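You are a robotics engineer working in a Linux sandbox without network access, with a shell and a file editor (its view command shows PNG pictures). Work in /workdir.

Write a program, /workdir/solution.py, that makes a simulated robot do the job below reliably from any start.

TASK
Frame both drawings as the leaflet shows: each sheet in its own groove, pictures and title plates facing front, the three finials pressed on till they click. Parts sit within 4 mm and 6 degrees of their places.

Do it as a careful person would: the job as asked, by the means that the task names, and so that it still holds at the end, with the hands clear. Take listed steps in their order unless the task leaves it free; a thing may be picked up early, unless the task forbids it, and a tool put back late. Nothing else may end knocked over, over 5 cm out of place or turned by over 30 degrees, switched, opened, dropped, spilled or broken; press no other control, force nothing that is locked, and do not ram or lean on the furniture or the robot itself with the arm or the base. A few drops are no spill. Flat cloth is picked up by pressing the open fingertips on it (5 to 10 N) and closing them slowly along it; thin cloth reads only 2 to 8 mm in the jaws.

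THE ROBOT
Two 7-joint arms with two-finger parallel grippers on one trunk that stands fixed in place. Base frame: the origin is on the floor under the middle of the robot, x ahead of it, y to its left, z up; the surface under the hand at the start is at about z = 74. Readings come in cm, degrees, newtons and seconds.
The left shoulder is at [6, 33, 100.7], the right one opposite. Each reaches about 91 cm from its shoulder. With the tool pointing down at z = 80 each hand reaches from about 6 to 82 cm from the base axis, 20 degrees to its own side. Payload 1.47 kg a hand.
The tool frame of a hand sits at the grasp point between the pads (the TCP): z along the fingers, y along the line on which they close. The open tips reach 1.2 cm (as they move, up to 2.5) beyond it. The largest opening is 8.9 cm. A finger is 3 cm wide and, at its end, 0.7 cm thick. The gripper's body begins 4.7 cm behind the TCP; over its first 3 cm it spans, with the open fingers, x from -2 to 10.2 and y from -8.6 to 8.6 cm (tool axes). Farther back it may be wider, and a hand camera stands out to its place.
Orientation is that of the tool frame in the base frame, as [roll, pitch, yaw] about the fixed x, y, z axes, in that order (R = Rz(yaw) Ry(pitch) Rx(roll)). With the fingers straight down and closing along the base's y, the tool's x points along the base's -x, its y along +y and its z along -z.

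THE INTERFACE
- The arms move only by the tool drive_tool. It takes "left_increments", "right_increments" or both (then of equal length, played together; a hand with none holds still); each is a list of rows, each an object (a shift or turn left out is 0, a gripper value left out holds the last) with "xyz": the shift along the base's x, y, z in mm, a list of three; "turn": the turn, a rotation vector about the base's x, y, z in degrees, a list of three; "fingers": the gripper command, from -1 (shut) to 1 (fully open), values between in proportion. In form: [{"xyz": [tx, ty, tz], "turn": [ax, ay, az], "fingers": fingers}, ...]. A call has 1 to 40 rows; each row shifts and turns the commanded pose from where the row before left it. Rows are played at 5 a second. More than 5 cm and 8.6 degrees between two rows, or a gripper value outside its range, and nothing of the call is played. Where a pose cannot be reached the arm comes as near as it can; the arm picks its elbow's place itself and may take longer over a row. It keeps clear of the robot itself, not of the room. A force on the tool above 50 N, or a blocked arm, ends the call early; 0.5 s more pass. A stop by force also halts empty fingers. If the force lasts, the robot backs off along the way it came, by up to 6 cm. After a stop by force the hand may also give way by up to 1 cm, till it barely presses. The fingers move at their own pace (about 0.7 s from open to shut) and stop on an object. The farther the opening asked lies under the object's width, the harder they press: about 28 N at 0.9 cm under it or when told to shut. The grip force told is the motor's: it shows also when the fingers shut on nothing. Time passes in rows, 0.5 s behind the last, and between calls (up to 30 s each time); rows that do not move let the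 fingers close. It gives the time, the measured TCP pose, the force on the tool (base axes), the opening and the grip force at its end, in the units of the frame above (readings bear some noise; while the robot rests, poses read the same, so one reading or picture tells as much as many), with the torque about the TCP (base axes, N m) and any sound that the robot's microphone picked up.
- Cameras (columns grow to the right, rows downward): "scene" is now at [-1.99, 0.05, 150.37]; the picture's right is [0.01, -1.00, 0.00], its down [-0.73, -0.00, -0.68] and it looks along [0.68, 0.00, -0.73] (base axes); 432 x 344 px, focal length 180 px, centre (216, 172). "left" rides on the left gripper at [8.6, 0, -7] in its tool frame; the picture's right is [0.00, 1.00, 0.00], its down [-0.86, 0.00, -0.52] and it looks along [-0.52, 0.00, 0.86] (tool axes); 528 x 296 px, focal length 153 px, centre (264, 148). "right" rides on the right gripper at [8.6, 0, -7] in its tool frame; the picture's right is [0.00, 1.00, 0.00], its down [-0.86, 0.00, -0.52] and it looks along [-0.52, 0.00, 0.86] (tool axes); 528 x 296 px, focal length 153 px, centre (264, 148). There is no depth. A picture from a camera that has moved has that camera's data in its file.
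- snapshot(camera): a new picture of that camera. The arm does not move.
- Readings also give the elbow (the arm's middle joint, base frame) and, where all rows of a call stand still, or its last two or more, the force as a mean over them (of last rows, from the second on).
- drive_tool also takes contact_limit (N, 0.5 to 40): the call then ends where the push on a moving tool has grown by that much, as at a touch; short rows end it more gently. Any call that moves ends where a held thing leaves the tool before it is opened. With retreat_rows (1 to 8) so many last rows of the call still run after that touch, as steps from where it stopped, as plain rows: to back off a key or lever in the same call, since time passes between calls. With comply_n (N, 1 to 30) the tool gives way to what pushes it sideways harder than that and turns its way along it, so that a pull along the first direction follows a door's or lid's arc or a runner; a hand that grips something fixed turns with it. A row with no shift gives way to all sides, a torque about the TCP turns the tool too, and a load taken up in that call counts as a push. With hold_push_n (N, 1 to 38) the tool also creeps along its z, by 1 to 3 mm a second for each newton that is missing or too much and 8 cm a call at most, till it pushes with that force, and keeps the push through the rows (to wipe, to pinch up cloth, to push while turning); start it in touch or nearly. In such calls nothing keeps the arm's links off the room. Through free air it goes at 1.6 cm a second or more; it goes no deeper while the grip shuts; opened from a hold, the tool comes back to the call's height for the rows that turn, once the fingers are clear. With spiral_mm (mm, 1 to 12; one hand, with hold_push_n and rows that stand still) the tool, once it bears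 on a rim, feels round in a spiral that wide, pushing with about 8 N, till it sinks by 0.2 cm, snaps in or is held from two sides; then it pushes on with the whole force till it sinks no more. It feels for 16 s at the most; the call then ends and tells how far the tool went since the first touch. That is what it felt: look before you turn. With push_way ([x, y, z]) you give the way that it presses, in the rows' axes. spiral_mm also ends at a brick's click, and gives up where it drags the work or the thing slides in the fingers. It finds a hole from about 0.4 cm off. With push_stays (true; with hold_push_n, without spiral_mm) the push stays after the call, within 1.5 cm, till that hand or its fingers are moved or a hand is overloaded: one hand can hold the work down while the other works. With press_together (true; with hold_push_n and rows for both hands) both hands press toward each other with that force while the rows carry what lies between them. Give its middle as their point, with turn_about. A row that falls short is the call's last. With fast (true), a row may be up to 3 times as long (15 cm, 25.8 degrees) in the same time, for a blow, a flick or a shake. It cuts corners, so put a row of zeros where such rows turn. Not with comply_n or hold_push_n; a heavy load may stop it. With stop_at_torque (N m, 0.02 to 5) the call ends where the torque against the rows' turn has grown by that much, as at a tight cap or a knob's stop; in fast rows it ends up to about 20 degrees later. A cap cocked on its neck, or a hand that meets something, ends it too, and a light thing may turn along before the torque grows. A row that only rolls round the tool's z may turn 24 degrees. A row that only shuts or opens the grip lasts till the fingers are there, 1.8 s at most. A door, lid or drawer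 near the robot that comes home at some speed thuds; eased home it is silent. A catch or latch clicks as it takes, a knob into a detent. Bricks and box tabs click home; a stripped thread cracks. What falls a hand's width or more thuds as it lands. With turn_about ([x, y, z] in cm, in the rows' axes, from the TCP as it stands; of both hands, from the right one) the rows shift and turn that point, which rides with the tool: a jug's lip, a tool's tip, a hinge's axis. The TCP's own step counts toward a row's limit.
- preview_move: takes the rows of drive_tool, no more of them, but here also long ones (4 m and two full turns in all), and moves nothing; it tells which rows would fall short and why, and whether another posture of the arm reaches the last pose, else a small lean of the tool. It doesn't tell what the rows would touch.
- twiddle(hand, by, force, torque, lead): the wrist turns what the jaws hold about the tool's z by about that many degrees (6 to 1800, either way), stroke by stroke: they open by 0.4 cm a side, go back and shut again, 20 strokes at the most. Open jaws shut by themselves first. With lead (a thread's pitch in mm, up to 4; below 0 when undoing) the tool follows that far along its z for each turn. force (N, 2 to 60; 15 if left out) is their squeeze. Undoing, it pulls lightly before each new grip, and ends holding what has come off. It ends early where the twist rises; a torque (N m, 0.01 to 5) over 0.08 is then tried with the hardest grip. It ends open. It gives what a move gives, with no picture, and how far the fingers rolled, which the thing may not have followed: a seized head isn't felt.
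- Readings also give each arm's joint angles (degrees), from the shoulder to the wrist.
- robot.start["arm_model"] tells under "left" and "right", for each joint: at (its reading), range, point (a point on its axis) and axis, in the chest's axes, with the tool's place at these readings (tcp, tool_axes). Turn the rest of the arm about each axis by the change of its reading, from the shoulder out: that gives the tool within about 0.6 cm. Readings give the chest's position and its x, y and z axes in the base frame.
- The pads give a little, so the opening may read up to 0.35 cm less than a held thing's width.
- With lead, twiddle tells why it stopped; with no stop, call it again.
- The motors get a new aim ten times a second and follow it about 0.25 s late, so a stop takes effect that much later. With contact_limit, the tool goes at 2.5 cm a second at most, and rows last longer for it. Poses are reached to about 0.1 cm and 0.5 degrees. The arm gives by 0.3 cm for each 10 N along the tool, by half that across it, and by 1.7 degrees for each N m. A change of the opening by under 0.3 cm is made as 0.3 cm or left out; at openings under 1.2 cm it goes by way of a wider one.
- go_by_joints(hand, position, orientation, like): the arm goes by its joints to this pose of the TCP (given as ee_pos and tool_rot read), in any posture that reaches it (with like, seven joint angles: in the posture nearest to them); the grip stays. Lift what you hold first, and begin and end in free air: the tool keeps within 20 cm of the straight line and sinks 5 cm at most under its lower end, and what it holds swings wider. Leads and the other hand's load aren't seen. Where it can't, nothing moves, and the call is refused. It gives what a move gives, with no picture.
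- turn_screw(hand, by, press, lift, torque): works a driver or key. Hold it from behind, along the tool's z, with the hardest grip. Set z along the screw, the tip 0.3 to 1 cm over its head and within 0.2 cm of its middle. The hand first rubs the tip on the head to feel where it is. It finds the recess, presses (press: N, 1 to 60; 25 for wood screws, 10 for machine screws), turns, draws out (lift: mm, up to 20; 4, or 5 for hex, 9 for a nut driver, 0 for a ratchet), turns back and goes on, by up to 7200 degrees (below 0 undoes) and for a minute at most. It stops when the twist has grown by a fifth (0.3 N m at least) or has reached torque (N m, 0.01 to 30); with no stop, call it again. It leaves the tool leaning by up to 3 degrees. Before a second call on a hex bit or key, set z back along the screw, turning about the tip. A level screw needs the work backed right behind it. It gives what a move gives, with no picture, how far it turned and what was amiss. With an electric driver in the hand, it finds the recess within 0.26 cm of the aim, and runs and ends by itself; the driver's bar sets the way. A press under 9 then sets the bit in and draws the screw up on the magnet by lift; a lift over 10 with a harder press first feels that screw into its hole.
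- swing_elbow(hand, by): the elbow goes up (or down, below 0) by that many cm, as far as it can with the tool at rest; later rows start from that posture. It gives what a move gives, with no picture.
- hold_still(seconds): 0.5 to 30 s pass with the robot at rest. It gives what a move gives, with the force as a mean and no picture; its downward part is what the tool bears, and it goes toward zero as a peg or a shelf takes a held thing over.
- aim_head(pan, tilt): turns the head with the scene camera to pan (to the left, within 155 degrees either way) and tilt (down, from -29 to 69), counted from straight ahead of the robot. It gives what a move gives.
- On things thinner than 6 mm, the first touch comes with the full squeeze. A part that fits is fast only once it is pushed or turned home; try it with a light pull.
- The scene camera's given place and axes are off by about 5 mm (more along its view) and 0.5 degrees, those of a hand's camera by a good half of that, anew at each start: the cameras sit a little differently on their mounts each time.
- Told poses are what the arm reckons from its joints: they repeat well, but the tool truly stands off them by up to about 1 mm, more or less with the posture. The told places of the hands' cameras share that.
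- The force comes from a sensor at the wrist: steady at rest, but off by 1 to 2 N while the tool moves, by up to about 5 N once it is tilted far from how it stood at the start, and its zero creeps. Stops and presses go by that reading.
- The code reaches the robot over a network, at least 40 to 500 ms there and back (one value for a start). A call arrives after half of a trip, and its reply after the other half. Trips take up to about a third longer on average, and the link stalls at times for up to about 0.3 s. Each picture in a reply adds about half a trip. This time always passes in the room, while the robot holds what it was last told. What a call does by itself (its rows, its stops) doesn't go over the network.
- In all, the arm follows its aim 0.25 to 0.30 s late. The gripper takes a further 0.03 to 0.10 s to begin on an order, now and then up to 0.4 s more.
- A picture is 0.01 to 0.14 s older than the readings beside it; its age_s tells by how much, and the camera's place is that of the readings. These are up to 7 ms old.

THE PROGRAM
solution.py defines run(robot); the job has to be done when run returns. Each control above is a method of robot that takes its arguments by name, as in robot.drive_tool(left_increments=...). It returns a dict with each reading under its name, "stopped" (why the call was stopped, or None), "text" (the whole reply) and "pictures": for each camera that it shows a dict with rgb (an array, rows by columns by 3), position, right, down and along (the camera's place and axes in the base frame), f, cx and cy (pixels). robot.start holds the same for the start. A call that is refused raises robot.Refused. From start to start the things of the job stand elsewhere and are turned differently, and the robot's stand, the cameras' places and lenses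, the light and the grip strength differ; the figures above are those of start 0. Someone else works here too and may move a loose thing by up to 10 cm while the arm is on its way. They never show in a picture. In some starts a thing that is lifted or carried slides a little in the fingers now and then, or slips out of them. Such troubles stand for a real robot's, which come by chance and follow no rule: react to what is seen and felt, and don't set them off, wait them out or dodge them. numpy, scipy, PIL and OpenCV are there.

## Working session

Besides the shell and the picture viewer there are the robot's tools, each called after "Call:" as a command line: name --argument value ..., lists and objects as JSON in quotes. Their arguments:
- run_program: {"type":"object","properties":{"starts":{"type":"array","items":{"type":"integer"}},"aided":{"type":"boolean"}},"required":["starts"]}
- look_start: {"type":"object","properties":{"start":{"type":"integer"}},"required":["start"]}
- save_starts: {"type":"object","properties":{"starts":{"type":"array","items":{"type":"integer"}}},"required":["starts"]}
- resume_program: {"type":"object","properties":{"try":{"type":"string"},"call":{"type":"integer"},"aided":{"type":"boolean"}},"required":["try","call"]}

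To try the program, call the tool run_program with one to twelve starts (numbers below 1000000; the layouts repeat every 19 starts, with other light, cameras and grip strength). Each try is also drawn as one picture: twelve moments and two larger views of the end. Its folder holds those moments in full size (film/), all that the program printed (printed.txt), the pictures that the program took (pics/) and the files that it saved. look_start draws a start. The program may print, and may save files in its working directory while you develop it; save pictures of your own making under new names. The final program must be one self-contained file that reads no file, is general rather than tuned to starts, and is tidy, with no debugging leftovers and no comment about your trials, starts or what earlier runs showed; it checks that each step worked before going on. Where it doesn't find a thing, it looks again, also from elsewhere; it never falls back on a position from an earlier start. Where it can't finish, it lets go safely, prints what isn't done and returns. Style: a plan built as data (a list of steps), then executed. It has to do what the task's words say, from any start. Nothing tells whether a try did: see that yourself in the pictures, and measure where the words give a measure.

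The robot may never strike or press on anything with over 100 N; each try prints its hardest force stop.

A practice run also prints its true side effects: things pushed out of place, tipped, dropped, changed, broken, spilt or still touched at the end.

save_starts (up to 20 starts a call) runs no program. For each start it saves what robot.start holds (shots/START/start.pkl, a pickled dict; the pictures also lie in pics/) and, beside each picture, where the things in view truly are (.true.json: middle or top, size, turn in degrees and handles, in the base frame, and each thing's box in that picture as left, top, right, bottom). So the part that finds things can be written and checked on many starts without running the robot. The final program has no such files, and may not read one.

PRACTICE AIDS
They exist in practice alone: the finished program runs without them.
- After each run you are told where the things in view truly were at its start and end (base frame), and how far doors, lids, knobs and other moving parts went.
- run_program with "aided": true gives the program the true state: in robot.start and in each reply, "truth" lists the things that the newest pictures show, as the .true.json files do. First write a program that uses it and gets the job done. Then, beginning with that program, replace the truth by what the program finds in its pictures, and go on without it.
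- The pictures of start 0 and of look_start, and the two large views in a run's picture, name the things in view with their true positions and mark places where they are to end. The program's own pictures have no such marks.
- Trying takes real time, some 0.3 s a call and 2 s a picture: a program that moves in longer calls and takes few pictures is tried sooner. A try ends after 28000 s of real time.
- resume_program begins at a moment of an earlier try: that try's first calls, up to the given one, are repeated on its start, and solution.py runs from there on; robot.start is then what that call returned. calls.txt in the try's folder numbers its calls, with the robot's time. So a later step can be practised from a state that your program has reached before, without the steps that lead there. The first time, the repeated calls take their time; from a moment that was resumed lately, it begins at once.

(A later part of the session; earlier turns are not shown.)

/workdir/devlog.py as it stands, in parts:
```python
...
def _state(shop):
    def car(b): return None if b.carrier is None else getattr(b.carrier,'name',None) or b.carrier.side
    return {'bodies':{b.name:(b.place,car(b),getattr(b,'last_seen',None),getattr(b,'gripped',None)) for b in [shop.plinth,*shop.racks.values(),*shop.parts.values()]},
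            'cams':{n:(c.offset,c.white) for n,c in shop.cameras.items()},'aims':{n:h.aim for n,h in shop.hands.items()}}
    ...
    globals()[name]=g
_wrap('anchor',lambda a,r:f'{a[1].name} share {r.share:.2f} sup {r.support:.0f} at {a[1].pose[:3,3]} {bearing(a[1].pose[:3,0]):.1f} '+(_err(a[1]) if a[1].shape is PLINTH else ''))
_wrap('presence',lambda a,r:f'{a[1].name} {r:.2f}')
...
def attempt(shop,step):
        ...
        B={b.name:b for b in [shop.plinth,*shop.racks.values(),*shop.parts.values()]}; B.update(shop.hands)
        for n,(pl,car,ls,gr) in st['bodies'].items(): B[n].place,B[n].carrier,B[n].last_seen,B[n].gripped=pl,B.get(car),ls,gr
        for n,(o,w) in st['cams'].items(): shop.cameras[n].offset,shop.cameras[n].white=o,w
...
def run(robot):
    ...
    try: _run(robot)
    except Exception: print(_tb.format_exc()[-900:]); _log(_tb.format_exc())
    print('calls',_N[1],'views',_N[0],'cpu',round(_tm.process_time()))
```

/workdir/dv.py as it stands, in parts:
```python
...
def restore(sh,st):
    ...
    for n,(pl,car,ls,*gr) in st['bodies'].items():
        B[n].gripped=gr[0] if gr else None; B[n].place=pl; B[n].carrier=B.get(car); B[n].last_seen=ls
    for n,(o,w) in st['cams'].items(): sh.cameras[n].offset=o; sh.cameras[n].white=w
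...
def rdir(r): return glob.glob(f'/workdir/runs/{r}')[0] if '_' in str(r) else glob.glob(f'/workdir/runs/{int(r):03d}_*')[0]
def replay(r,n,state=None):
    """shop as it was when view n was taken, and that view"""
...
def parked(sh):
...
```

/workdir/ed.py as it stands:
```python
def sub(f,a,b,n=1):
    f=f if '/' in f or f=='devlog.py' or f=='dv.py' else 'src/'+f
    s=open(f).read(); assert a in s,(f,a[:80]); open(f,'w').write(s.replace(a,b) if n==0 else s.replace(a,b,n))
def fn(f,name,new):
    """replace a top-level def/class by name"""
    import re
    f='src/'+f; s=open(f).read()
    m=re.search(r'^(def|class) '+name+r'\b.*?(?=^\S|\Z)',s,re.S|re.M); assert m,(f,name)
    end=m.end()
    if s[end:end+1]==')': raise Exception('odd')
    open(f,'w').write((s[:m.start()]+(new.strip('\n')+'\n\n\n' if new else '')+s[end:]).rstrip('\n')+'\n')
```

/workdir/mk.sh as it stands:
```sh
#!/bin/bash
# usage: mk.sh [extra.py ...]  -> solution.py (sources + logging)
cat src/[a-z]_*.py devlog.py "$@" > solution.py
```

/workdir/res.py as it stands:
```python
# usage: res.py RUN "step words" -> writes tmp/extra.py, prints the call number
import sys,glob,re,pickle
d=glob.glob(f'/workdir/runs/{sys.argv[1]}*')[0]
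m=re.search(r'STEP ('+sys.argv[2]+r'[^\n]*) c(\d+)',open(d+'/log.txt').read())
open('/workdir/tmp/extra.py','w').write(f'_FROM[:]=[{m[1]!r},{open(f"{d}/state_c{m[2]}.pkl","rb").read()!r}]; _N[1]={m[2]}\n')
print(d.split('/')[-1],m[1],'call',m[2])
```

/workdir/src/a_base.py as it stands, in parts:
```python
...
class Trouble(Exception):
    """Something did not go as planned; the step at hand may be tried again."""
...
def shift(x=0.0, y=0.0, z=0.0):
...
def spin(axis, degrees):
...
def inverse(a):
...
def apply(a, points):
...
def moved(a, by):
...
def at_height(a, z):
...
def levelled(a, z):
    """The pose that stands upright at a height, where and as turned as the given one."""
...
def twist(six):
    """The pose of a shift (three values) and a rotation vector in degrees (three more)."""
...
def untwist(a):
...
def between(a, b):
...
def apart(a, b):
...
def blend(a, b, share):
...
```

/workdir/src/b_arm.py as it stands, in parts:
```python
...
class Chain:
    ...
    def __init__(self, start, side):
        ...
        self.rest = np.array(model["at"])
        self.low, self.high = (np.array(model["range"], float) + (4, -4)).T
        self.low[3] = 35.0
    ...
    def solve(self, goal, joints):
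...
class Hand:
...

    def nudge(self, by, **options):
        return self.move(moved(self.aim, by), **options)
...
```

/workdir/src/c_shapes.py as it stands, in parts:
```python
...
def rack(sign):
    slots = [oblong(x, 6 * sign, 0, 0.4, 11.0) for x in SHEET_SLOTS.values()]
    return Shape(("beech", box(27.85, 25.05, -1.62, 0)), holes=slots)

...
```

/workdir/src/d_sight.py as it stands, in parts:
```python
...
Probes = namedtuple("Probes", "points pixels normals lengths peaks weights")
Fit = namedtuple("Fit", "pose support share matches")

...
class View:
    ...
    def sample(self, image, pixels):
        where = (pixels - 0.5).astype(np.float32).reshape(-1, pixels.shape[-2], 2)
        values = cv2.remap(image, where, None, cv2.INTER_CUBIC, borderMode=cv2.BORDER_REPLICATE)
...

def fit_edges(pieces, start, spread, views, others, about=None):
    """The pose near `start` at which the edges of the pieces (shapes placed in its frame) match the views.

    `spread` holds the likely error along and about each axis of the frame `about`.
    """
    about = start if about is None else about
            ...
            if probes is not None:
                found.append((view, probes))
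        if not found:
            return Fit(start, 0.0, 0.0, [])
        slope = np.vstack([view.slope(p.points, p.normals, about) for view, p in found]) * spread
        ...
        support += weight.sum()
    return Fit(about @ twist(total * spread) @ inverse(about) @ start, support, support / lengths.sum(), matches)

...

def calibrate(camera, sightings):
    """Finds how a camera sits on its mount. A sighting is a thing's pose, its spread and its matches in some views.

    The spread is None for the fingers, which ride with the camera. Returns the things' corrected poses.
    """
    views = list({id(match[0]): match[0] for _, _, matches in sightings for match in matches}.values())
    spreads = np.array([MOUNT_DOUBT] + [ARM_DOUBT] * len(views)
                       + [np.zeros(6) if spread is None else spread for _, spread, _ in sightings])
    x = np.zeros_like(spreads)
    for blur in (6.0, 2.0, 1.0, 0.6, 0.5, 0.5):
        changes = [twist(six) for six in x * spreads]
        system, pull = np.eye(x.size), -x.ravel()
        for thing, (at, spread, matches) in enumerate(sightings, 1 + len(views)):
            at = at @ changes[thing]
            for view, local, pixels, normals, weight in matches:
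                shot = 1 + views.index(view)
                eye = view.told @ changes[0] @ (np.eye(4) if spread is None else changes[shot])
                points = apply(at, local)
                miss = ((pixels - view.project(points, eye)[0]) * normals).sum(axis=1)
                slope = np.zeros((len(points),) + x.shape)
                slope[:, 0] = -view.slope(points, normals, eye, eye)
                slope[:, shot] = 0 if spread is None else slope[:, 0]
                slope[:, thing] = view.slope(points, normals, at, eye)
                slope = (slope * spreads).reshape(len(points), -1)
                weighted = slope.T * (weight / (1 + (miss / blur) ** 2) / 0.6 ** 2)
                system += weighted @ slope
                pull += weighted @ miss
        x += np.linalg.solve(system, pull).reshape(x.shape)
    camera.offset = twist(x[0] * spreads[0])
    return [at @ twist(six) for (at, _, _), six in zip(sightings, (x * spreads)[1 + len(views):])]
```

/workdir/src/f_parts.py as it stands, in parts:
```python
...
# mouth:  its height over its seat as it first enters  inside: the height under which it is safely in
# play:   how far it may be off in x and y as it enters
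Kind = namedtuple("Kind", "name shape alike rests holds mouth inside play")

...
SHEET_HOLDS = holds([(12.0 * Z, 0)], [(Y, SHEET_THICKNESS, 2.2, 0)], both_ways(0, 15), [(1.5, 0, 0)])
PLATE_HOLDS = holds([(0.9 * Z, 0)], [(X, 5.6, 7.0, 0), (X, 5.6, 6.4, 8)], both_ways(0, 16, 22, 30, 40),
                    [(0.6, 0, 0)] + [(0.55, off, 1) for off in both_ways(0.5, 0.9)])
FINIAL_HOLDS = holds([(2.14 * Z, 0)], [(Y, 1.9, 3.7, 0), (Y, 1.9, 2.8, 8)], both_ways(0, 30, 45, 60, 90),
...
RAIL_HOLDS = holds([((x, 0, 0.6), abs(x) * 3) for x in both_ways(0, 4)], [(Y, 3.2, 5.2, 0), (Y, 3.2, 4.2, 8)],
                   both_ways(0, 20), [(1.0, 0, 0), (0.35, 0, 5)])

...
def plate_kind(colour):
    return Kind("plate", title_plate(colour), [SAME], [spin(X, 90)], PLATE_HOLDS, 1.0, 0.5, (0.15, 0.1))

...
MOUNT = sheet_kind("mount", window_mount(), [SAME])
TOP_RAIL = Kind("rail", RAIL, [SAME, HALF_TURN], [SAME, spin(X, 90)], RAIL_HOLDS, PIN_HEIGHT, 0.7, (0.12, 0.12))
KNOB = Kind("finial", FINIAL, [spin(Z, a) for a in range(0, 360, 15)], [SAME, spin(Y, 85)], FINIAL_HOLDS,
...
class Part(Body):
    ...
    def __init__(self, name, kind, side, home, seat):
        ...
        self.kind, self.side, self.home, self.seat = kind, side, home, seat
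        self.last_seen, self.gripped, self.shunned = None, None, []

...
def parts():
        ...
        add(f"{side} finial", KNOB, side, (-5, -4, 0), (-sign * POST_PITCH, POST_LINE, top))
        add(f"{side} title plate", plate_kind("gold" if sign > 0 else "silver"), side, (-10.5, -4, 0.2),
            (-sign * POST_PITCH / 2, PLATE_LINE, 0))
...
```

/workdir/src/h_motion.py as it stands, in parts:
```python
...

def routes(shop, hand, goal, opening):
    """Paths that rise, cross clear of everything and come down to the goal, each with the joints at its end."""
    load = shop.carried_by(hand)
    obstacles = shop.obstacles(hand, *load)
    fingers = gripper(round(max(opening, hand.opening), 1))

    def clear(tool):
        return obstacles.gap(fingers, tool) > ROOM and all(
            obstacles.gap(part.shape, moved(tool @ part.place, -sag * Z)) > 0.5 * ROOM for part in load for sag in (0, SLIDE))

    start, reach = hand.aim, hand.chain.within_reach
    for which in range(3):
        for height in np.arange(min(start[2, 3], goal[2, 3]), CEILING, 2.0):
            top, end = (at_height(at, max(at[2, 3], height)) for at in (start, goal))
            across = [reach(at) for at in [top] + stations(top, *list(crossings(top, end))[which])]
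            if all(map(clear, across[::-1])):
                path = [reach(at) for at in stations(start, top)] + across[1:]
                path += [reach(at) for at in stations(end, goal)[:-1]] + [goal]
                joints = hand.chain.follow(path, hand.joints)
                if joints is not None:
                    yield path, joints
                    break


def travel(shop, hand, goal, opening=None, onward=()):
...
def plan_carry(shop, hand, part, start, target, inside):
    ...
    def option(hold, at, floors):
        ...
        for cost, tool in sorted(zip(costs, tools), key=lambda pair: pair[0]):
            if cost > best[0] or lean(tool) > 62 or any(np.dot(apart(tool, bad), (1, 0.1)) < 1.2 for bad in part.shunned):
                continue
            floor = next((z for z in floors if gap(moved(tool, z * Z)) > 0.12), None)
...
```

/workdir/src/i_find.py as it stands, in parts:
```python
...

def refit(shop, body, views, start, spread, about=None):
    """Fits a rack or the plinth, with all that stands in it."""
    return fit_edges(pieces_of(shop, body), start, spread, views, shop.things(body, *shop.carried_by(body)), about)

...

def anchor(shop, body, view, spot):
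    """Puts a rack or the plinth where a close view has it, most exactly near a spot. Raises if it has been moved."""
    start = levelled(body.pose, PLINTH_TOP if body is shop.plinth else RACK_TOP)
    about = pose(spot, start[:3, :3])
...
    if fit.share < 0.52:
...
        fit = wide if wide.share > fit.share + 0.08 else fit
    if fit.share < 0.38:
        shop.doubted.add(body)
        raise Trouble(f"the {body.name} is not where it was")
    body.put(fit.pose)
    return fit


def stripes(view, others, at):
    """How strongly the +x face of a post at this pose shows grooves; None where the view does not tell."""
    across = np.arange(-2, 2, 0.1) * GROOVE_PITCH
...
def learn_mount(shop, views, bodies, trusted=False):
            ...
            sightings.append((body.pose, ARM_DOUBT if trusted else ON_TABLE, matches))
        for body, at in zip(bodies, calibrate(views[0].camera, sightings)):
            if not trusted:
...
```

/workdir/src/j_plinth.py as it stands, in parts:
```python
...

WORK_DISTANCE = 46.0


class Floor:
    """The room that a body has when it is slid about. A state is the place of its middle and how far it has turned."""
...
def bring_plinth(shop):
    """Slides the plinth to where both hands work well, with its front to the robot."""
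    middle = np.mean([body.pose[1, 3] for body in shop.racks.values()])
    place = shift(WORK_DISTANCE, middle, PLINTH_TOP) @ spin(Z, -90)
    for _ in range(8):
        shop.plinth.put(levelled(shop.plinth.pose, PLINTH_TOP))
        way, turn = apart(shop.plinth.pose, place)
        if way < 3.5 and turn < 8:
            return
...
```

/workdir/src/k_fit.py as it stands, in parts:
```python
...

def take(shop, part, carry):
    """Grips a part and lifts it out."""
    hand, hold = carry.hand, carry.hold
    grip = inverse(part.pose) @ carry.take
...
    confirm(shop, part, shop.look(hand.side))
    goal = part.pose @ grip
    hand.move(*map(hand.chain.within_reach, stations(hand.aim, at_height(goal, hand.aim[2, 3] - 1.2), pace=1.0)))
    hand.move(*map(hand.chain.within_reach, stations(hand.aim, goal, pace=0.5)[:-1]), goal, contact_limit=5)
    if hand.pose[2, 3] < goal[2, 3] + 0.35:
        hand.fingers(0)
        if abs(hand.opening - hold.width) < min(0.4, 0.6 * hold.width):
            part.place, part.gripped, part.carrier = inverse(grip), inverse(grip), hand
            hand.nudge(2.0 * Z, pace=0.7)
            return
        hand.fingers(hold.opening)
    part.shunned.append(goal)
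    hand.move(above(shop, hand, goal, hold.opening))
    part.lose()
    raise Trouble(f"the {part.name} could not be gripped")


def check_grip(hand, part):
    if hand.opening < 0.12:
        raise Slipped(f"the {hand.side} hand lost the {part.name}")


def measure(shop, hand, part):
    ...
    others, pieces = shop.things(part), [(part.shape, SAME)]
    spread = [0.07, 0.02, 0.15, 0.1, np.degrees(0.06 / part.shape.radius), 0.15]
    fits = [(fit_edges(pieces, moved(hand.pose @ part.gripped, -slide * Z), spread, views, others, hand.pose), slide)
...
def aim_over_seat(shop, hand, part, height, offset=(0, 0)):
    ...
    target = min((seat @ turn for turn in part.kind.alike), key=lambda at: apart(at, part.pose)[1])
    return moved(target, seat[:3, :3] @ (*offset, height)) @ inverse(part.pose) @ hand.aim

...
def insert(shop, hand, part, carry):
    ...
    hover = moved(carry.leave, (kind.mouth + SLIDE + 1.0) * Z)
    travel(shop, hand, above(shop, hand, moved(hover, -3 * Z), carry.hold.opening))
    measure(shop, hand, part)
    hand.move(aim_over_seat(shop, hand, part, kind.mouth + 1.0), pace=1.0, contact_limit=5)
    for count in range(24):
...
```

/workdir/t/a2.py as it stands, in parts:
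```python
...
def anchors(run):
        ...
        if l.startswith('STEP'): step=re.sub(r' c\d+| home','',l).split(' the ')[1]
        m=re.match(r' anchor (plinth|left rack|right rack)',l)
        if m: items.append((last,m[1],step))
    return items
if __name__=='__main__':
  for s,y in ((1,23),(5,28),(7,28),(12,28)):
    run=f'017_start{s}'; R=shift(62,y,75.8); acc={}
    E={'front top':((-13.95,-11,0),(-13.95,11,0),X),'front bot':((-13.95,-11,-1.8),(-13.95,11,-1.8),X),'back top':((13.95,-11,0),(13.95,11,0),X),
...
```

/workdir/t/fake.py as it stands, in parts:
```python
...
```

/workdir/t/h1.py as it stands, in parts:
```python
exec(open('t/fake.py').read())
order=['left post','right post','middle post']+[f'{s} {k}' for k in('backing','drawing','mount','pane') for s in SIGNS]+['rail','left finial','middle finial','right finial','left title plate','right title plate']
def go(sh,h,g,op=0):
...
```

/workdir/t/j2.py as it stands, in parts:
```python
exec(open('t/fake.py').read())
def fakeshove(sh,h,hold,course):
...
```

View /workdir/tmp/m.png

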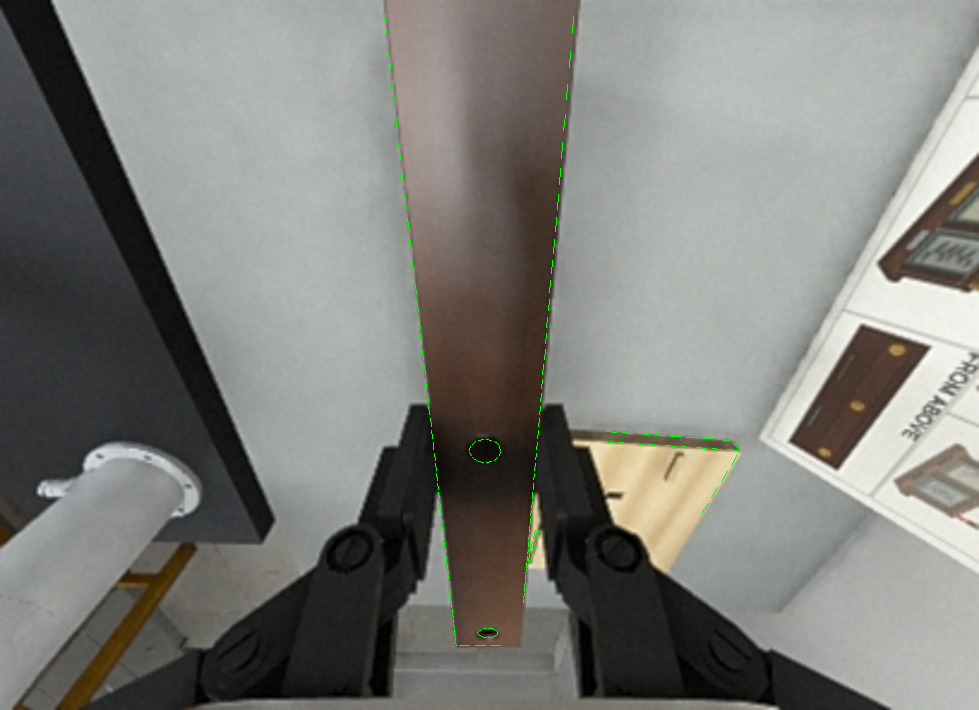

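```bash
cd /workdir && ./py - <<'E'
from ed import *
sub('c_shapes.py','box(27.85, 25.05, -1.62, 0)','box(27.7, 24.9, -1.65, 0)')
sub('d_sight.py','.reshape(-1, pixels.shape[-2], 2)','.reshape(len(pixels), -1, 2)')
sub('d_sight.py','def fit_edges(pieces, start, spread, views, others, about=None):','def fit_edges(pieces, start, spread, views, others, about=None, focus=np.inf):')
sub('d_sight.py','''    `spread` holds the likely error along and about each axis of the frame `about`.
''','''    `spread` holds the likely error along and about each axis of the frame `about`; edges count
    less where they are farther from it than `focus`.
''')
sub('d_sight.py','''                found.append((view, probes))
''','''                nearness = 1 / (1 + (np.linalg.norm(probes.points - about[:3, 3], axis=1) / focus) ** 4)
                found.append((view, probes._replace(lengths=probes.lengths * nearness)))
''')
sub('i_find.py','''def refit(shop, body, views, start, spread, about=None):''','''def refit(shop, body, views, start, spread, about=None, focus=np.inf):''')
sub('i_find.py','''shop.things(body, *shop.carried_by(body)), about)''','''shop.things(body, *shop.carried_by(body)), about, focus)''')
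E
cat > t/a5.py <<'E'
exec(open('t/a2.py').read().split("if __name__")[0])
from collections import defaultdict
RES=defaultdict(list)
for s,ry in ((1,23),(5,28),(7,28),(12,28)):
    run=f'017_start{s}'; A=anchors(run); sh,v=replay(run,A[-3][0]); P=true_plinth2(v.truth); cal={}
    for side,ns in (('left',(3,4,5,6)),('right',(8,9,10,11))):
        sh,v=replay(run,ns[-1]); V=[replay(run,n)[1] for n in ns]
        for x in V: x.camera=sh.cameras[side]
        learn_mount(sh,V,[sh.racks[side],sh.plinth]); cal[side]=sh.cameras[side].offset
    for n,name,step in A:
        if step.startswith('plinth') or name=='right rack': continue
        sh,v=replay(run,n); v.camera.offset=cal[v.camera.name]; p=sh.parts[step]
        if name=='plinth': b,T=sh.plinth,P; spot=apply(T@p.seat,(p.kind.mouth+p.shape.low[2])*Z if p.carrier is not b else p.shape.middle)
        else: b,T=sh.racks['left'],shift(62,ry,75.8); spot=apply(T@p.home,p.shape.middle)
        if p.carrier is sh.plinth and p.kind is not KNOB: continue
        start=levelled(b.pose,T[2,3]); ab=pose(spot,start[:3,:3]); o=[]
        f=refit(sh,b,[v],start,[.2,.2,.015,.04,.04,.6],ab); o.append(f)
        for foc,sp in ((7,[.15,.15,.015,.04,.04,.1]),(4.5,[.15,.15,.015,.04,.04,.1]),(7,[.15,.15,.05,.15,.15,.3]),(10,[.15,.15,.05,.15,.15,.3])):
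            o.append(refit(sh,b,[v],f.pose,sp,ab,foc))
        RES[name[:4],'sheet' if p.kind.mouth>10 else p.kind.name[-5:]].append([(apply(f.pose@inverse(T),spot)-spot)[:2] for f in o])
for k,x in RES.items():
    x=np.array(x); print(k,len(x),'rms',*np.sqrt((x**2).mean(0)),'max',*np.abs(x).max((0,2)).round(2))
E
./py t/a5.py
cat > t/h2.py <<'E'
exec(open('t/fake.py').read())
sh,V=fake(2); parked(sh)
for wd in (46,51,55,59):
    for p in sh.parts.values(): p.put(sh.racks[p.side].pose@p.home,sh.racks[p.side])
    sh.plinth.put(shift(wd,3,76.4)@spin(Z,-90)); o=[]
    for st in make_plan():
        if st.action is fit_part:
            p=sh.parts[st.arguments[0]]; t0=time.time()
            c=best_carry(sh,p,p.pose,seat_of(sh,p),p.kind.inside); o.append(f'{p.name[0]}{p.kind.name[:2]}:'+(f'{c.hand.side[0]}{c.cost:.0f}' if c else '-'))
            if p.kind.name=='plate':
                for h in sh.hands.values():
                    c=plan_carry(sh,h,p,p.pose,seat_of(sh,p),p.kind.inside)
                    if c: o.append(f'\n   {h.side} {c.cost:.0f} lean {lean(c.leave):.0f} {[q.round() for q in postures(h,c.take,sh.obstacles(h))]} {[q.round() for q in postures(h,c.leave,sh.obstacles(h))]}')
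            p.put(seat_of(sh,p),sh.plinth)
    print(wd,*o)
E
./py t/h2.py | sed 's/array//g; s/\. /  /g; s/\.,/,/g; s/  */ /g'
```

```text
('left', ' post') 8 rms [0.07 0.05] [0.06 0.06] [0.06 0.06] [0.06 0.06] [0.06 0.06] max 0.11 0.12 0.14 0.12 0.11
('plin', ' post') 24 rms [0.09 0.09] [0.08 0.09] [0.08 0.09] [0.08 0.09] [0.09 0.09] max 0.25 0.25 0.23 0.24 0.25
('left', 'sheet') 16 rms [0.09 0.04] [0.09 0.05] [0.09 0.05] [0.08 0.05] [0.08 0.05] max 0.16 0.16 0.16 0.16 0.16
('plin', 'sheet') 64 rms [0.09 0.07] [0.09 0.07] [0.18 0.07] [0.09 0.07] [0.09 0.07] max 0.23 0.25 0.43 0.26 0.24
('plin', 'rail') 8 rms [0.09 0.08] [0.08 0.08] [0.09 0.08] [0.08 0.08] [0.08 0.08] max 0.14 0.14 0.14 0.14 0.14
('plin', 'inial') 48 rms [0.07 0.08] [0.07 0.09] [0.07 0.09] [0.07 0.09] [0.07 0.08] max 0.22 0.28 0.28 0.27 0.26
('left', 'inial') 8 rms [0.07 0.06] [0.07 0.06] [0.07 0.05] [0.07 0.05] [0.07 0.06] max 0.14 0.14 0.13 0.13 0.13
('left', 'plate') 4 rms [0.07 0.3 ] [0.07 0.1 ] [0.07 0.3 ] [0.08 0.24] [0.09 0.24] max 0.49 0.16 0.57 0.44 0.42
('plin', 'plate') 11 rms [0.11 0.08] [0.11 0.05] [0.13 0.06] [0.07 0.05] [0.07 0.05] max 0.2 0.19 0.22 0.11 0.11
46 len:l1 ren:r3 mmi:l5 lba:l3 rba:r5 ldr:l4 rdr:r6 lmo:l4 rmo:r6 lpa:l4 rpa:r6 rra:r13 rfi:r1 mfi:l2 lfi:l0 lpl:r35 
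 left 49 lean 22 [([ 18, 11, -13, 150, -5, -3, -169.])] [([ 36, 8, -5, 146, -56, 13, -95.])] 
 right 23 lean 22 [([ 51, 74, 26, 36, -48, 65, -106.])] [([ 39, 26, 13, 117, -48, 31, -89.])] rpl:l32 
 left 20 lean 22 [([ 41, 57, 24, 68, -49, 53, -99.])] [([ 38, 20, 8, 128, -49, 25, -90.])] 
 right 38 lean 22 [([ 30, 13, -20, 147, -24, -1, -145.])] [([ 38, 13, 2, 138, -52, 18, -93.])]
51 len:l0 ren:r2 mmi:l4 lba:l2 rba:r4 ldr:l2 rdr:r4 lmo:l2 rmo:r4 lpa:l3 rpa:r5 rra:r13 rfi:r1 mfi:l2 lfi:l0 lpl:r35 
 left 45 lean 22 [([ 18, 11, -13, 150, -5, -3, -169.])] [([ 33, 14, -5, 138, -48, 12, -105.])] 
 right 23 lean 22 [([ 51, 74, 26, 36, -48, 65, -106.])] [([ 35, 31, 14, 110, -47, 32, -95.])] rpl:l31 
 left 19 lean 22 [([ 41, 57, 24, 68, -49, 53, -99.])] [([ 34, 24, 9, 121, -47, 25, -97.])] 
 right 38 lean 22 [([ 30, 13, -20, 147, -24, -1, -145.])] [([ 34, 18, 2, 131, -47, 18, -101.])]
55 len:l0 ren:r1 mmi:l3 lba:l1 rba:r3 ldr:l1 rdr:r3 lmo:l2 rmo:r3 lpa:l2 rpa:r4 rra:r12 rfi:r1 mfi:l2 lfi:l0 lpl:r35 
 left 45 lean 22 [([ 18, 11, -13, 150, -5, -3, -169.])] [([ 30, 18, -3, 132, -43, 13, -113.])] 
 right 23 lean 22 [([ 51, 74, 26, 36, -48, 65, -106.])] [([ 32, 35, 15, 104, -46, 34, -99.])] rpl:l31 
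 left 19 lean 22 [([ 41, 57, 24, 68, -49, 53, -99.])] [([ 31, 29, 10, 115, -45, 26, -102.])] 
 right 38 lean 22 [([ 30, 13, -20, 147, -24, -1, -145.])] [([ 30, 23, 4, 125, -44, 19, -107.])]
59 len:l0 ren:r0 mmi:l1 lba:l0 rba:r1 ldr:l1 rdr:r2 lmo:l1 rmo:r2 lpa:l1 rpa:r3 rra:r17 rfi:r1 mfi:l2 lfi:l0 lpl:r35 
 left 44 lean 22 [([ 18, 11, -13, 150, -5, -3, -169.])] [([ 25, 23, 0, 125, -39, 15, -119.])] 
 right 23 lean 22 [([ 51, 74, 26, 36, -48, 65, -106.])] [([ 29, 40, 16, 97, -45, 36, -104.])] rpl:l30 
 left 18 lean 22 [([ 41, 57, 24, 68, -49, 53, -99.])] [([ 27, 33, 12, 108, -44, 28, -107.])] 
 right 37 lean 22 [([ 30, 13, -20, 147, -24, -1, -145.])] [([ 26, 27, 6, 117, -42, 21, -112.])]
```

```bash
cd /workdir && cat > t/h3.py <<'E'
exec(open('t/fake.py').read())
sh,V=fake(2); parked(sh)
for p in sh.parts.values(): p.put(sh.racks[p.side].pose@p.home,sh.racks[p.side])
sh.plinth.put(shift(52,3,76.4)@spin(Z,-90))
for p in sh.parts.values():
    if p.kind.name!='plate': p.put(seat_of(sh,p),sh.plinth)
for side in SIGNS:
  p=sh.parts[side+' title plate']
  for h in sh.hands.values():
    ob=sh.obstacles(h,p)
    for hold in p.kind.holds:
        t=seat_of(sh,p)@hold.tool
        if hold.opening==7 and t[0,0]<0 and t[0,2]>0 and lean(t)<18 and (h.side==side or hold.cost==0):
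            print(side,h.side,f'{lean(t):.0f} off {(inverse(hold.tool)@pose(0.9*Z))[0,3]:.1f}',[round(min(ob.gap(gripper(o),moved(t,z*Z)) for o in (5.6,7.)),2) for z in (0,.3,1.5,3,5,8,12)],*[q.round().astype(int) for q in postures(h,p.pose@hold.tool,ob)],*[q.round().astype(int) for q in postures(h,t,ob)])
print(h.chain.low,h.chain.high)
E
./py t/h3.py; grep -h "title plate" -A12 runs/017_start7/log.txt | tail -22 | cut -c1-140
```

```text
left left 16 off 0.0 [-0.09, 0.21, 0.39, 0.43, 1.48, 1.48, 1.48] [  12   11   -7  146   -3    7 -171] [  33   15   -4  136  -26   16 -127]
left left 16 off -0.9 [-0.1, 0.19, 1.27, 1.28, 2.27, 2.27, 2.27] [  14   10   -8  148   -3    6 -171] [  34   15   -4  137  -26   16 -125]
left left 16 off -0.5 [-0.1, 0.19, 0.89, 0.91, 1.89, 1.89, 1.89] [  13   10   -8  147   -3    7 -171] [  34   15   -4  137  -26   16 -126]
left left 16 off 0.5 [0.1, 0.21, -0.07, 0.46, 1.01, 1.01, 0.98] [  11   11   -6  145   -3    8 -171] [  33   16   -3  135  -25   17 -127]
left left 16 off 0.9 [-0.11, -0.19, -0.46, 0.46, 0.8, 0.8, 0.58] [  11   11   -6  144   -3    8 -171] [  32   16   -3  135  -25   17 -128]
left right 16 off 0.0 [-0.09, 0.21, 0.39, 0.43, 1.48, 1.48, 1.48] [  34   33   15  107  -35   35 -106]
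right left 16 off 0.0 [-0.09, 0.21, 0.39, 0.43, 1.48, 1.48, 1.48] [  40   59   25   64  -42   56 -105] [  33   26    9  118  -33   28 -111]
right right 16 off 0.0 [-0.09, 0.21, 0.39, 0.43, 1.48, 1.48, 1.48] [  28   12  -15  144   -4    8 -162] [  33   20    3  128  -29   21 -118]
right right 16 off -0.9 [-0.1, 0.19, 1.27, 1.28, 2.27, 2.27, 2.27] [  30   12  -16  146   -5    7 -161] [  34   19    2  129  -30   21 -117]
right right 16 off -0.5 [-0.1, 0.19, 0.89, 0.91, 1.89, 1.89, 1.89] [  29   12  -16  145   -4    8 -162] [  34   20    3  129  -30   21 -117]
right right 16 off 0.5 [0.1, 0.21, -0.07, 0.46, 1.01, 1.01, 0.98] [  28   13  -15  143   -4    9 -163] [  32   20    3  127  -29   22 -119]
right right 16 off 0.9 [-0.11, -0.19, -0.46, 0.46, 0.8, 0.8, 0.58] [  27   13  -14  142   -4    9 -163] [  32   20    3  127  -29   22 -119]
[-171. -112. -171.   35. -171.  -91. -171.] [171. 114. 171. 177. 171. 174. 171.]
 measure right title plate moved in tool [ 0.03  0.02  0.05 -0.01  0.48 -0.01] over seat [ 0.22  0.21 17.46 -0.28 -0.17] err [ 0.09 -0.01  0
   c433 t837.3 drive l n16 [42.81, -9.88, 81.07] F [-0.2, 0.5, -0.2] op 5.6  
   c434 t838.4 drive l n1 [42.81, -9.88, 81.06] F [-0.1, 0.5, -0.1] op 5.6  
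   c435 view 111 left
 anchor plinth share 0.64 sup 210 at [46.   -3.63 76.48] -87.6 err [-0.1  -0.03  0.08] yaw 0.4 tilt 0 [0.1s]
 measure right title plate moved in tool [ 0.05  0.   -0.15 -0.01  1.53  0.01] over seat [-0.01 -0.13  2.06 -1.32 -0.14] err [-0.07  0.04  0
   c436 t840.3 drive l n2 [42.81, -9.88, 80.33] F [-0.4, 0.7, -0.3] op 5.6  
   c437 t842.2 drive l n5 [42.95, -9.9, 79.41] F [-0.5, 0.6, -0.4] op 5.6  
 insert right title plate height 0.41 [0.6s]
   c438 t843.4 drive l n1 [42.95, -9.9, 79.41] F [-0.5, 0.3, 0.0] op 7.0  
   c439 t844.9 drive l n3 [42.97, -9.86, 80.88] F [-0.4, 0.3, -0.7] op 7.0  
   c440 t846.8 drive l n5 [42.98, -9.84, 96.95] F [-0.6, 0.5, -0.4] op 7.0  
   c441 view 112 left
 anchor plinth share 0.70 sup 356 at [45.95 -3.59 76.49] -88.0 err [-0.15  0.01  0.09] yaw 0.0 tilt 0 [0.2s]
 presence right title plate 0.83 [0.0s]
DONE fit the right title plate
STEP take the hands clear c441
   c442 t851.2 drive l n17 [35.02, 36.76, 108.73] F [0.0, 0.7, -0.2] op 7.0  
   c443 t852.3 drive l n1 [35.03, 36.78, 110.03] F [-0.2, 0.8, -0.4] op 7.0  
   c444 t853.4 drive l n2 [35.02, 37.0, 110.06] F [-0.1, 0.5, -0.5] op 7.0  
   c445 t859.2 go_by l n0 [34.04, 42.07, 110.0] F [0.0, 0.4, -0.5] op 7.0  
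DONE take the hands clear
```

```bash
cd /workdir && cat > t/h4.py <<'E'
from dv import *
import glob
d=rdir('017_start1'); sh,v=replay('017_start1',103); parked(sh)
for n in ('left title plate',): sh.parts[n].put(seat_of(sh,sh.parts[n]),sh.plinth)
p=sh.parts['right title plate']; c=best_carry(sh,p,p.pose,seat_of(sh,p),p.kind.inside); h=c.hand
print(h.side,c.cost,lean(c.take)); goal=above(sh,h,c.take,7.)
for k,way in enumerate(crossings(h.park,at_height(goal,110))):
    path=[h.chain.within_reach(a) for a in stations(h.park,*way,goal)]; q=h.rest; print('way',k,len(path))
    for i,a in enumerate(path):
        q2=h.chain.solve(a,q)
        if q2 is None or np.abs(q2-q).max()>40 or i%8==0: print(i,a[:3,3],q2 is not None and q2.round())
        if q2 is None: break
        q=q2
E
./py t/h4.py
```

```text
right 54.597089122976556 22.066213815636235
way 0 19
0 [ 35.45 -41.25 110.  ] [-19. -34.   1. 126.   3.  87.  79.]
8 [ 47.01 -35.22 110.  ] [-29. -28.  18. 125.  17.  66. 141.]
16 [ 51.34 -32.96  90.47] [-35. -12.  36. 147.  17.  22. 167.]
18 [ 51.34 -32.96  82.66] [ 35.   3. -33. 150.  12.   5. 171.]
way 1 43
0 [ 34.48 -41.75 110.  ] [-16. -34.  -1. 126.  -0.  89.  66.]
8 [ 38.34 -39.74 110.  ] [ -0. -25. -11. 118.  -0.  91.  12.]
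16 [ 42.19 -37.73 110.  ] [ 11. -13. -13. 107.  -6.  97. -40.]
24 [ 46.04 -35.72 110.  ] [ 19. -14. -11. 110. -18.  88. -89.]
32 [ 49.9  -33.71 110.  ] [  27.  -23.  -19.  122.  -21.   64. -143.]
40 [ 51.34 -32.96  90.47] [  34.  -12.  -35.  147.  -17.   21. -168.]
42 [ 51.34 -32.96  82.66] [ -33.    3.   31.  150.  -12.    5. -171.]
way 2 67
0 [ 34.29 -41.85 110.  ] [-20. -35.   1. 126.   1.  88.  79.]
8 [ 36.6  -40.64 110.  ] [-34. -36.  14. 127.   8.  85. 134.]
16 [ 38.91 -39.44 110.  ] [-83. -54.  44. 121.  32.  95. 171.]
24 [ 41.23 -38.23 110.  ] False
```

```bash
cd /workdir && python3 res.py 017_start1 "fit the left title" && cat > tmp/x.py <<'E'
def fit_part(shop,name):
    clear_hands(shop); h=shop.hands['right']; p=shop.parts['right title plate']; c=p.middle+(0,0,5)
    def rep(w): print(w,h.joints.round(),np.r_[between(h.aim,h.pose)])
    def wig():
        for d in (-2*Z,0.3*Y,0.3*X,-0.3*Y): h.nudge(d,pace=0.5,rest=1); print('    ',np.r_[between(h.aim,h.pose)])
    for which,side,ln in ((1,180,-16),(0,180,-16),(0,0,45)):
        goal=pointing_down(c,side,ln); top=pointing_down(c+18*Z,side,ln*0.5)
        way=list(crossings(h.aim,top))[which] if side else [top]
        if side and which==0: way=[blend(h.aim,top,0)]+[pose(blend(h.aim,top,s)[:3,3],(spin(Z,-90*s)@h.park)[:3,:3]) for s in (.5,1)]+[top]
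        if side and which==1: way=[pose(blend(h.aim,top,s)[:3,3],(spin(Z,270*s)@h.park)[:3,:3]) for s in (.25,.5,.75,1)]+[top]
        h.move(*way); rep('top'); h.move(goal,pace=2,rest=2); rep('goal'); wig(); h.move(top); h.move(*way[::-1],h.park); h.swing_home()
    raise SystemExit
E
./mk.sh tmp/extra.py tmp/x.py; sed -i 's/except Exception: print(_tb/except SystemExit: pass\n    except Exception: print(_tb/' devlog.py; ./mk.sh tmp/extra.py tmp/x.py
```

```text
017_start12 fit the left title plate call 391
```

Call:
resume_program --try "017_start1" --call 374 --aided true

```text
start 1: the program ran to its end; ended at 664 s after 30 calls; force stops 0; side effects: none; picture: runs/018_start1/film.png
truly, at the start (base frame, cm): frame plinth middle [64.6, -6.8, 75.2], turned -65.0 degrees; end post middle [64.0, 19.0, 82.9], turned -90.0 degrees; middle post middle [64.0, 13.2, 82.9], turned -90.0 degrees; end post middle [64.0, -33.0, 82.9], turned 90.0 degrees; glazing pane middle [60.5, 29.0, 81.1], turned -90.0 degrees; window mount middle [55.8, 29.0, 81.2], turned -90.0 degrees; pot study middle [51.5, 29.0, 81.1], turned -90.0 degrees; backing board middle [65.0, 29.0, 81.1], turned -90.0 degrees; gold title plate middle [51.5, 19.0, 76.4], turned -90.0 degrees; glazing pane middle [60.5, -43.0, 81.1], turned -90.0 degrees; window mount middle [55.8, -43.0, 81.2], turned -90.0 degrees; leaf study middle [51.5, -43.0, 81.1], turned -90.0 degrees; backing board middle [65.0, -43.0, 81.1], turned -90.0 degrees; silver title plate middle [51.5, -33.0, 76.4], turned -90.0 degrees; top rail middle [62.0, -27.1, 77.2], turned 0.0 degrees; finial middle [57.0, 19.0, 77.3], turned -90.0 degrees
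truly, at the end (base frame, cm): frame plinth middle [46.0, -7.3, 75.2], turned -85.0 degrees; end post middle [46.5, 5.0, 83.5], turned -85.0 degrees; middle post middle [47.4, -7.2, 83.5], turned 95.0 degrees; end post middle [48.4, -19.3, 83.5], turned 95.0 degrees; glazing pane middle [46.0, -1.3, 83.2], turned -86.0 degrees; window mount middle [46.6, -1.2, 83.2], turned -86.0 degrees; pot study middle [47.2, -1.2, 83.2], turned -86.0 degrees; backing board middle [47.9, -1.1, 83.2], turned -86.0 degrees; gold title plate middle [51.4, 18.9, 76.4], turned -90.0 degrees; glazing pane middle [47.0, -13.4, 83.2], turned -85.0 degrees; window mount middle [47.6, -13.3, 83.2], turned -85.0 degrees; leaf study middle [48.3, -13.3, 83.2], turned -85.0 degrees; backing board middle [48.9, -13.2, 83.2], turned -85.0 degrees; silver title plate middle [51.5, -33.0, 76.4], turned -90.0 degrees; top rail middle [47.4, -7.1, 90.6], turned -85.0 degrees; finial middle [46.5, 5.0, 92.7], turned -86.0 degrees
top [  35.  -11.  -30.  124.   -7.   57. -172.] [ 0.19  0.    0.21  0.3  -0.2   0.44]
goal [   8.    6.   -4.  145.   -2.   13. -175.] [ 0.17 -0.02  0.17  0.1   0.    0.53]
     [ 0.57  0.03  0.98  0.1  -0.7   0.43]
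     [ 0.62 -0.06  0.95  0.1  -0.7   0.43]
     [ 0.48  0.02  0.93  0.1  -0.5   0.43]
     [ 0.49  0.14  0.93  0.19 -0.6   0.46]
top [-88. -51.  69. 120.  51.  79. 145.] [ 0.04  0.03  0.06  0.    0.2  -0.1 ]
goal [-90. -55.  94. 138.  82.  51. 131.] [ 0.02 -0.06  0.05 -0.1  -0.2  -0.03]
     [ 0.01 -0.03  0.81  0.   -0.4   0.  ]
     [ 0.01 -0.32  0.81 -0.29 -0.4  -0.28]
     [-0.11 -0.28  0.8  -0.19 -0.2  -0.36]
     [-0.11  0.01  0.81  0.1  -0.2  -0.07]
top [  6. -18.  -2. 139.  -4.  37.   7.] [ 0.07  0.    0.02 -0.09  0.1  -0.14]
goal [-124.  -27.  124.  160.  -20.  -44.   32.] [0.07 0.   0.06 0.07 0.2  0.17]
     [ 0.21 -0.01  0.25  0.07 -0.1   0.17]
     [ 0.24 -0.1   0.2  -0.   -0.4  -0.  ]
     [ 0.1  -0.03  0.06  0.   -0.2   0.  ]
     [ 0.09  0.    0.08  0.07 -0.1   0.07]
calls 421 views 0 cpu 1
```

```bash
cd /workdir && sed -i "s|{sys.argv\[1\]}\*')\[0\]|{sys.argv[1]}')[0]|" res.py && ./py - <<'E'
from ed import *
fn('i_find.py','anchor','''
def anchor(shop, body, view, spot):
    """Puts a rack or the plinth where a close view has it, most exactly near a spot. Raises if it has been moved."""
    start = levelled(body.pose, PLINTH_TOP if body is shop.plinth else RACK_TOP)
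    about = pose(spot, start[:3, :3])
    fit = refit(shop, body, [view], start, [0.2, 0.2, 0.015, 0.04, 0.04, 0.6], about)
    if fit.length < 25:
        return fit
    if fit.share < 0.52:
        wide = refit(shop, body, [view], start, [0.8, 0.8, 0.015, 0.04, 0.04, 3.0], about)
        fit = wide if wide.share > fit.share + 0.08 else fit
    if fit.share < 0.38:
        shop.doubted.add(body)
        raise Trouble(f"the {body.name} is not where it was")
    body.put(refit(shop, body, [view], fit.pose, [0.15, 0.15, 0.05, 0.15, 0.15, 0.3], about, focus=8).pose)
    return fit
''')
sub('d_sight.py','"pose support share matches"','"pose length support share matches"')
sub('d_sight.py','Fit(start, 0.0, 0.0, [])','Fit(start, 0.0, 0.0, 0.0, [])')
sub('d_sight.py','@ start, support, support / lengths.sum(), matches)','@ start, lengths.sum(), support, support / lengths.sum(), matches)')
fn('d_sight.py','calibrate','''
def calibrate(camera, sightings):
    """Finds how a camera sits on its mount, and returns the corrected poses of the things that it saw.

    A sighting is a thing's pose, the spread of that pose and its matches in some views.
    """
    views = list({id(match[0]): match[0] for _, _, matches in sightings for match in matches}.values())
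    spreads = np.array([MOUNT_DOUBT] + [ARM_DOUBT] * len(views) + [spread for _, spread, _ in sightings])
    x = np.zeros_like(spreads)
    for blur in (6.0, 2.0, 1.0, 0.6, 0.5, 0.5):
        changes = [twist(six) for six in x * spreads]
        system, pull = np.eye(x.size), -x.ravel()
        for thing, (at, _, matches) in enumerate(sightings, 1 + len(views)):
            at = at @ changes[thing]
            for view, local, pixels, normals, weight in matches:
                shot = 1 + views.index(view)
                eye = view.told @ changes[0] @ changes[shot]
                points = apply(at, local)
                miss = ((pixels - view.project(points, eye)[0]) * normals).sum(axis=1)
                slope = np.zeros((len(points),) + x.shape)
                slope[:, 0] = slope[:, shot] = -view.slope(points, normals, eye, eye)
                slope[:, thing] = view.slope(points, normals, at, eye)
                slope = (slope * spreads).reshape(len(points), -1)
                weighted = slope.T * (weight / (1 + (miss / blur) ** 2) / 0.6 ** 2)
                system += weighted @ slope
                pull += weighted @ miss
        x += np.linalg.solve(system, pull).reshape(x.shape)
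    camera.offset = twist(x[0] * spreads[0])
    return [at @ twist(six) for (at, _, _), six in zip(sightings, (x * spreads)[1 + len(views):])]
''')
sub('b_arm.py','+ (4, -4)).T','+ (2, -2)).T')
sub('b_arm.py','''    def nudge(self''','''    def corrected(self, goal):
        """The pose to tell the hand so that it comes to the goal, given by how much it misses its aim now."""
        return goal @ inverse(self.pose) @ self.aim

    def nudge(self''')
fn('h_motion.py','routes','''
def routes(shop, hand, goal, opening):
    """Paths that rise, cross clear of everything and come down to the goal, each with the joints at its end."""
    load = shop.carried_by(hand)
    obstacles = shop.obstacles(hand, *load)
    fingers = gripper(round(max(opening, hand.opening), 1))

    def clear(tool):
        return obstacles.gap(fingers, tool) > ROOM and all(
            obstacles.gap(part.shape, moved(tool @ part.place, -sag * Z)) > 0.5 * ROOM for part in load for sag in (0, SLIDE))

    start, reach = hand.aim, hand.chain.within_reach
    for leap, which in itertools.product((40, 90), range(3)):
        for height in np.arange(min(start[2, 3], goal[2, 3]), CEILING, 2.0):
            top, end = (at_height(at, max(at[2, 3], height)) for at in (start, goal))
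            across = [reach(at) for at in [top] + stations(top, *list(crossings(top, end))[which])]
            if all(map(clear, across[::-1])):
                path = [reach(at) for at in stations(start, top)] + across[1:]
                path += [reach(at) for at in stations(end, goal)[:-1]] + [goal]
                joints = hand.chain.follow(path, hand.joints, leap)
                if joints is not None:
                    yield path, joints
                    break
''')
sub('f_parts.py','''both_ways(0, 16, 22, 30, 40),
                    [(0.6, 0, 0)] + [(0.55, off, 1) for off in both_ways(0.5, 0.9)])''','''both_ways(0, 16, 22, 30, 40),
                    [(past, off, cost) for past, cost in ((0.55, 0), (0.4, 3)) for off in both_ways(0, 0.5)])''')
sub('f_parts.py','[(1.0, 0, 0), (0.35, 0, 5)])','[(1.15, 0, 0), (0.35, 0, 12)])')
sub('f_parts.py','RAIL_HOLDS, PIN_HEIGHT, 0.7,','RAIL_HOLDS, PIN_HEIGHT, 1.3,')
sub('f_parts.py','PLATE_HOLDS, 1.0, 0.5, (0.15, 0.1))','PLATE_HOLDS, 1.0, 0.65, (0.13, 0.11))')
sub('f_parts.py','self.last_seen, self.gripped, self.shunned = None, None, []','self.last_seen, self.gripped, self.doubt, self.shunned = None, None, None, []')
sub('j_plinth.py','WORK_DISTANCE = 46.0\n\n\n','')
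sub('j_plinth.py','''    middle = np.mean([body.pose[1, 3] for body in shop.racks.values()])
    place = shift(WORK_DISTANCE, middle, PLINTH_TOP) @ spin(Z, -90)
''','''    x, y, _ = np.array([body.middle for body in shop.racks.values()]).T
    place = shift(np.clip(x.min() - 10, 48, 54), y.mean(), PLINTH_TOP) @ spin(Z, -90)
''')
sub('j_plinth.py','if way < 3.5 and turn < 8:','if way < 3.5 and turn < 8 and abs(shop.plinth.pose[1, 3] - place[1, 3]) < 1.5:')
fn('k_fit.py','take','''
def take(shop, part, carry):
    """Grips a part and lifts it out."""
    hand, hold = carry.hand, carry.hold
    grip = inverse(part.pose) @ carry.take
    part.shunned.append((hand, carry.take))
    travel(shop, hand, above(shop, hand, carry.take, hold.opening), hold.opening, [at_height(carry.leave, carry.take[2, 3] + 10)])
    confirm(shop, part, shop.look(hand.side))
    goal = part.pose @ grip
    hand.move(*map(hand.chain.within_reach, stations(hand.aim, at_height(goal, hand.aim[2, 3] - 1.2), pace=1.0)), rest=1)
    aim = hand.corrected(hand.chain.within_reach(at_height(goal, hand.aim[2, 3]))) @ inverse(hand.aim)
    hand.move(*[aim @ hand.chain.within_reach(at) for at in stations(hand.aim, goal, pace=0.5)[:-1]], aim @ goal, contact_limit=5)
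    if hand.pose[2, 3] < goal[2, 3] + 0.35:
        missed = untwist(inverse(hand.pose) @ goal) * (1, 0, 1, 0, 1, 0)
        hand.fingers(0)
        if abs(hand.opening - hold.width) < min(0.4, 0.6 * hold.width):
            part.doubt = (0.07, part.kind.wobble) if part.carrier is not None else (0.12, max(part.kind.wobble, 1.0))
            part.place = part.gripped = twist(missed) @ inverse(grip)
            part.carrier = hand
            part.shunned.pop()
            hand.nudge(2.0 * Z, pace=0.7)
            return
        hand.fingers(hold.opening)
    hand.move(above(shop, hand, goal, hold.opening))
    part.lose()
    raise Trouble(f"the {part.name} could not be gripped")
''')
sub('k_fit.py','''    hand.move(*map(hand.chain.within_reach, stations(hand.aim, at_height(goal, hand.aim[2, 3] - 1.2), pace=1.0)), rest=1)
    aim = hand.corrected(hand.chain.within_reach(at_height(goal, hand.aim[2, 3]))) @ inverse(hand.aim)
    hand.move(*[aim @ hand.chain.within_reach(at) for at in stations(hand.aim, goal, pace=0.5)[:-1]], aim @ goal, contact_limit=5)
''','''    hand.move(*map(hand.chain.within_reach, stations(hand.aim, at_height(goal, hand.aim[2, 3] - 1.2), pace=1.0)), rest=1)
    descent = [*map(hand.chain.within_reach, stations(hand.aim, goal, pace=0.5)[:-1]), goal]
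    hand.move(*map(hand.corrected, descent), contact_limit=5)
''')
sub('h_motion.py','''if cost > best[0] or lean(tool) > 62 or any(np.dot(apart(tool, bad), (1, 0.1)) < 1.2 for bad in part.shunned):
                continue''','''if cost > best[0] or lean(tool) > 62:
                continue
            cost += 15 * sum(which is hand and np.dot(apart(tool, bad), (1, 0.1)) < 1.2 for which, bad in part.shunned)''')
sub('f_parts.py','''# play:   how far it may be off in x and y as it enters
Kind = namedtuple("Kind", "name shape alike rests holds mouth inside play")''','''# play:   how far it may be off in x and y as it enters wobble: how far it may lean in its rack
Kind = namedtuple("Kind", "name shape alike rests holds mouth inside play wobble", defaults=[0.4])''')
sub('f_parts.py','(0.13, 0.11))','(0.13, 0.11), 3.0)')
sub('k_fit.py','spread = [0.07, 0.02, 0.15, 0.1, np.degrees(0.06 / part.shape.radius), 0.15]','spread = [part.doubt[0], 0.02, 0.15, 0.1, part.doubt[1], 0.15]')
sub('k_fit.py','''    return moved(target, seat[:3, :3] @ (*offset, height)) @ inverse(part.pose) @ hand.aim''','''    return hand.corrected(moved(target, seat[:3, :3] @ (*offset, height)) @ inverse(part.place))''')
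sub('k_fit.py','''    travel(shop, hand, above(shop, hand, moved(hover, -3 * Z), carry.hold.opening))
    measure(shop, hand, part)
''','''    if kind is TOP_RAIL:
        hover = moved(hover, -4.5 * shop.plinth.pose[:3, 1])
    travel(shop, hand, above(shop, hand, moved(hover, -3 * Z), carry.hold.opening))
    measure(shop, hand, part)
    if kind is TOP_RAIL:
        hand.move(aim_over_seat(shop, hand, part, height_over_seat(shop, part)))
''')
sub('devlog.py',"getattr(b,'gripped',None)) for","getattr(b,'gripped',None),getattr(b,'doubt',None)) for")
sub('devlog.py',"for n,(pl,car,ls,gr) in st['bodies'].items(): B[n].place,B[n].carrier,B[n].last_seen,B[n].gripped=pl,B.get(car),ls,gr","for n,(pl,car,ls,gr,*db) in st['bodies'].items(): B[n].place,B[n].carrier,B[n].last_seen,B[n].gripped,B[n].doubt=pl,B.get(car),ls,gr,(db or [None])[0]")
sub('dv.py',"B[n].gripped=gr[0] if gr else None;","B[n].gripped,B[n].doubt=(gr+[None,None])[:2];")
sub('devlog.py',"share {r.share:.2f} sup {r.support:.0f}","share {r.share:.2f} len {r.length:.0f}")
E
sed -i 's/for wd in (46,51,55,59)/for wd in (52,)/' t/h2.py; ./py t/h2.py | sed 's/array//g; s/\. /  /g; s/\.,/,/g; s/  */ /g'
```

```text
52 len:l0 ren:r2 mmi:l3 lba:l2 rba:r3 ldr:l2 rdr:r4 lmo:l2 rmo:r4 lpa:l2 rpa:r4 rra:r8 rfi:r1 mfi:l2 lfi:l0 lpl:r34 
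 left 38 lean 16 [([ 16, 10, -11, 147, -0, 7, -173.])] [([ 34, 15, -4, 137, -26, 16, -126.])] 
 right 22 lean 22 [([ 51, 74, 26, 36, -48, 65, -106.])] [([ 34, 32, 14, 109, -47, 32, -96.])] rpl:l29 
 left 17 lean 16 [([ 40, 59, 25, 65, -42, 56, -104.])] [([ 34, 25, 9, 119, -33, 28, -111.])] 
 right 33 lean 16 [([ 30, 12, -16, 145, -4, 8, -162.])] [([ 34, 19, 3, 129, -29, 21, -118.])]
```

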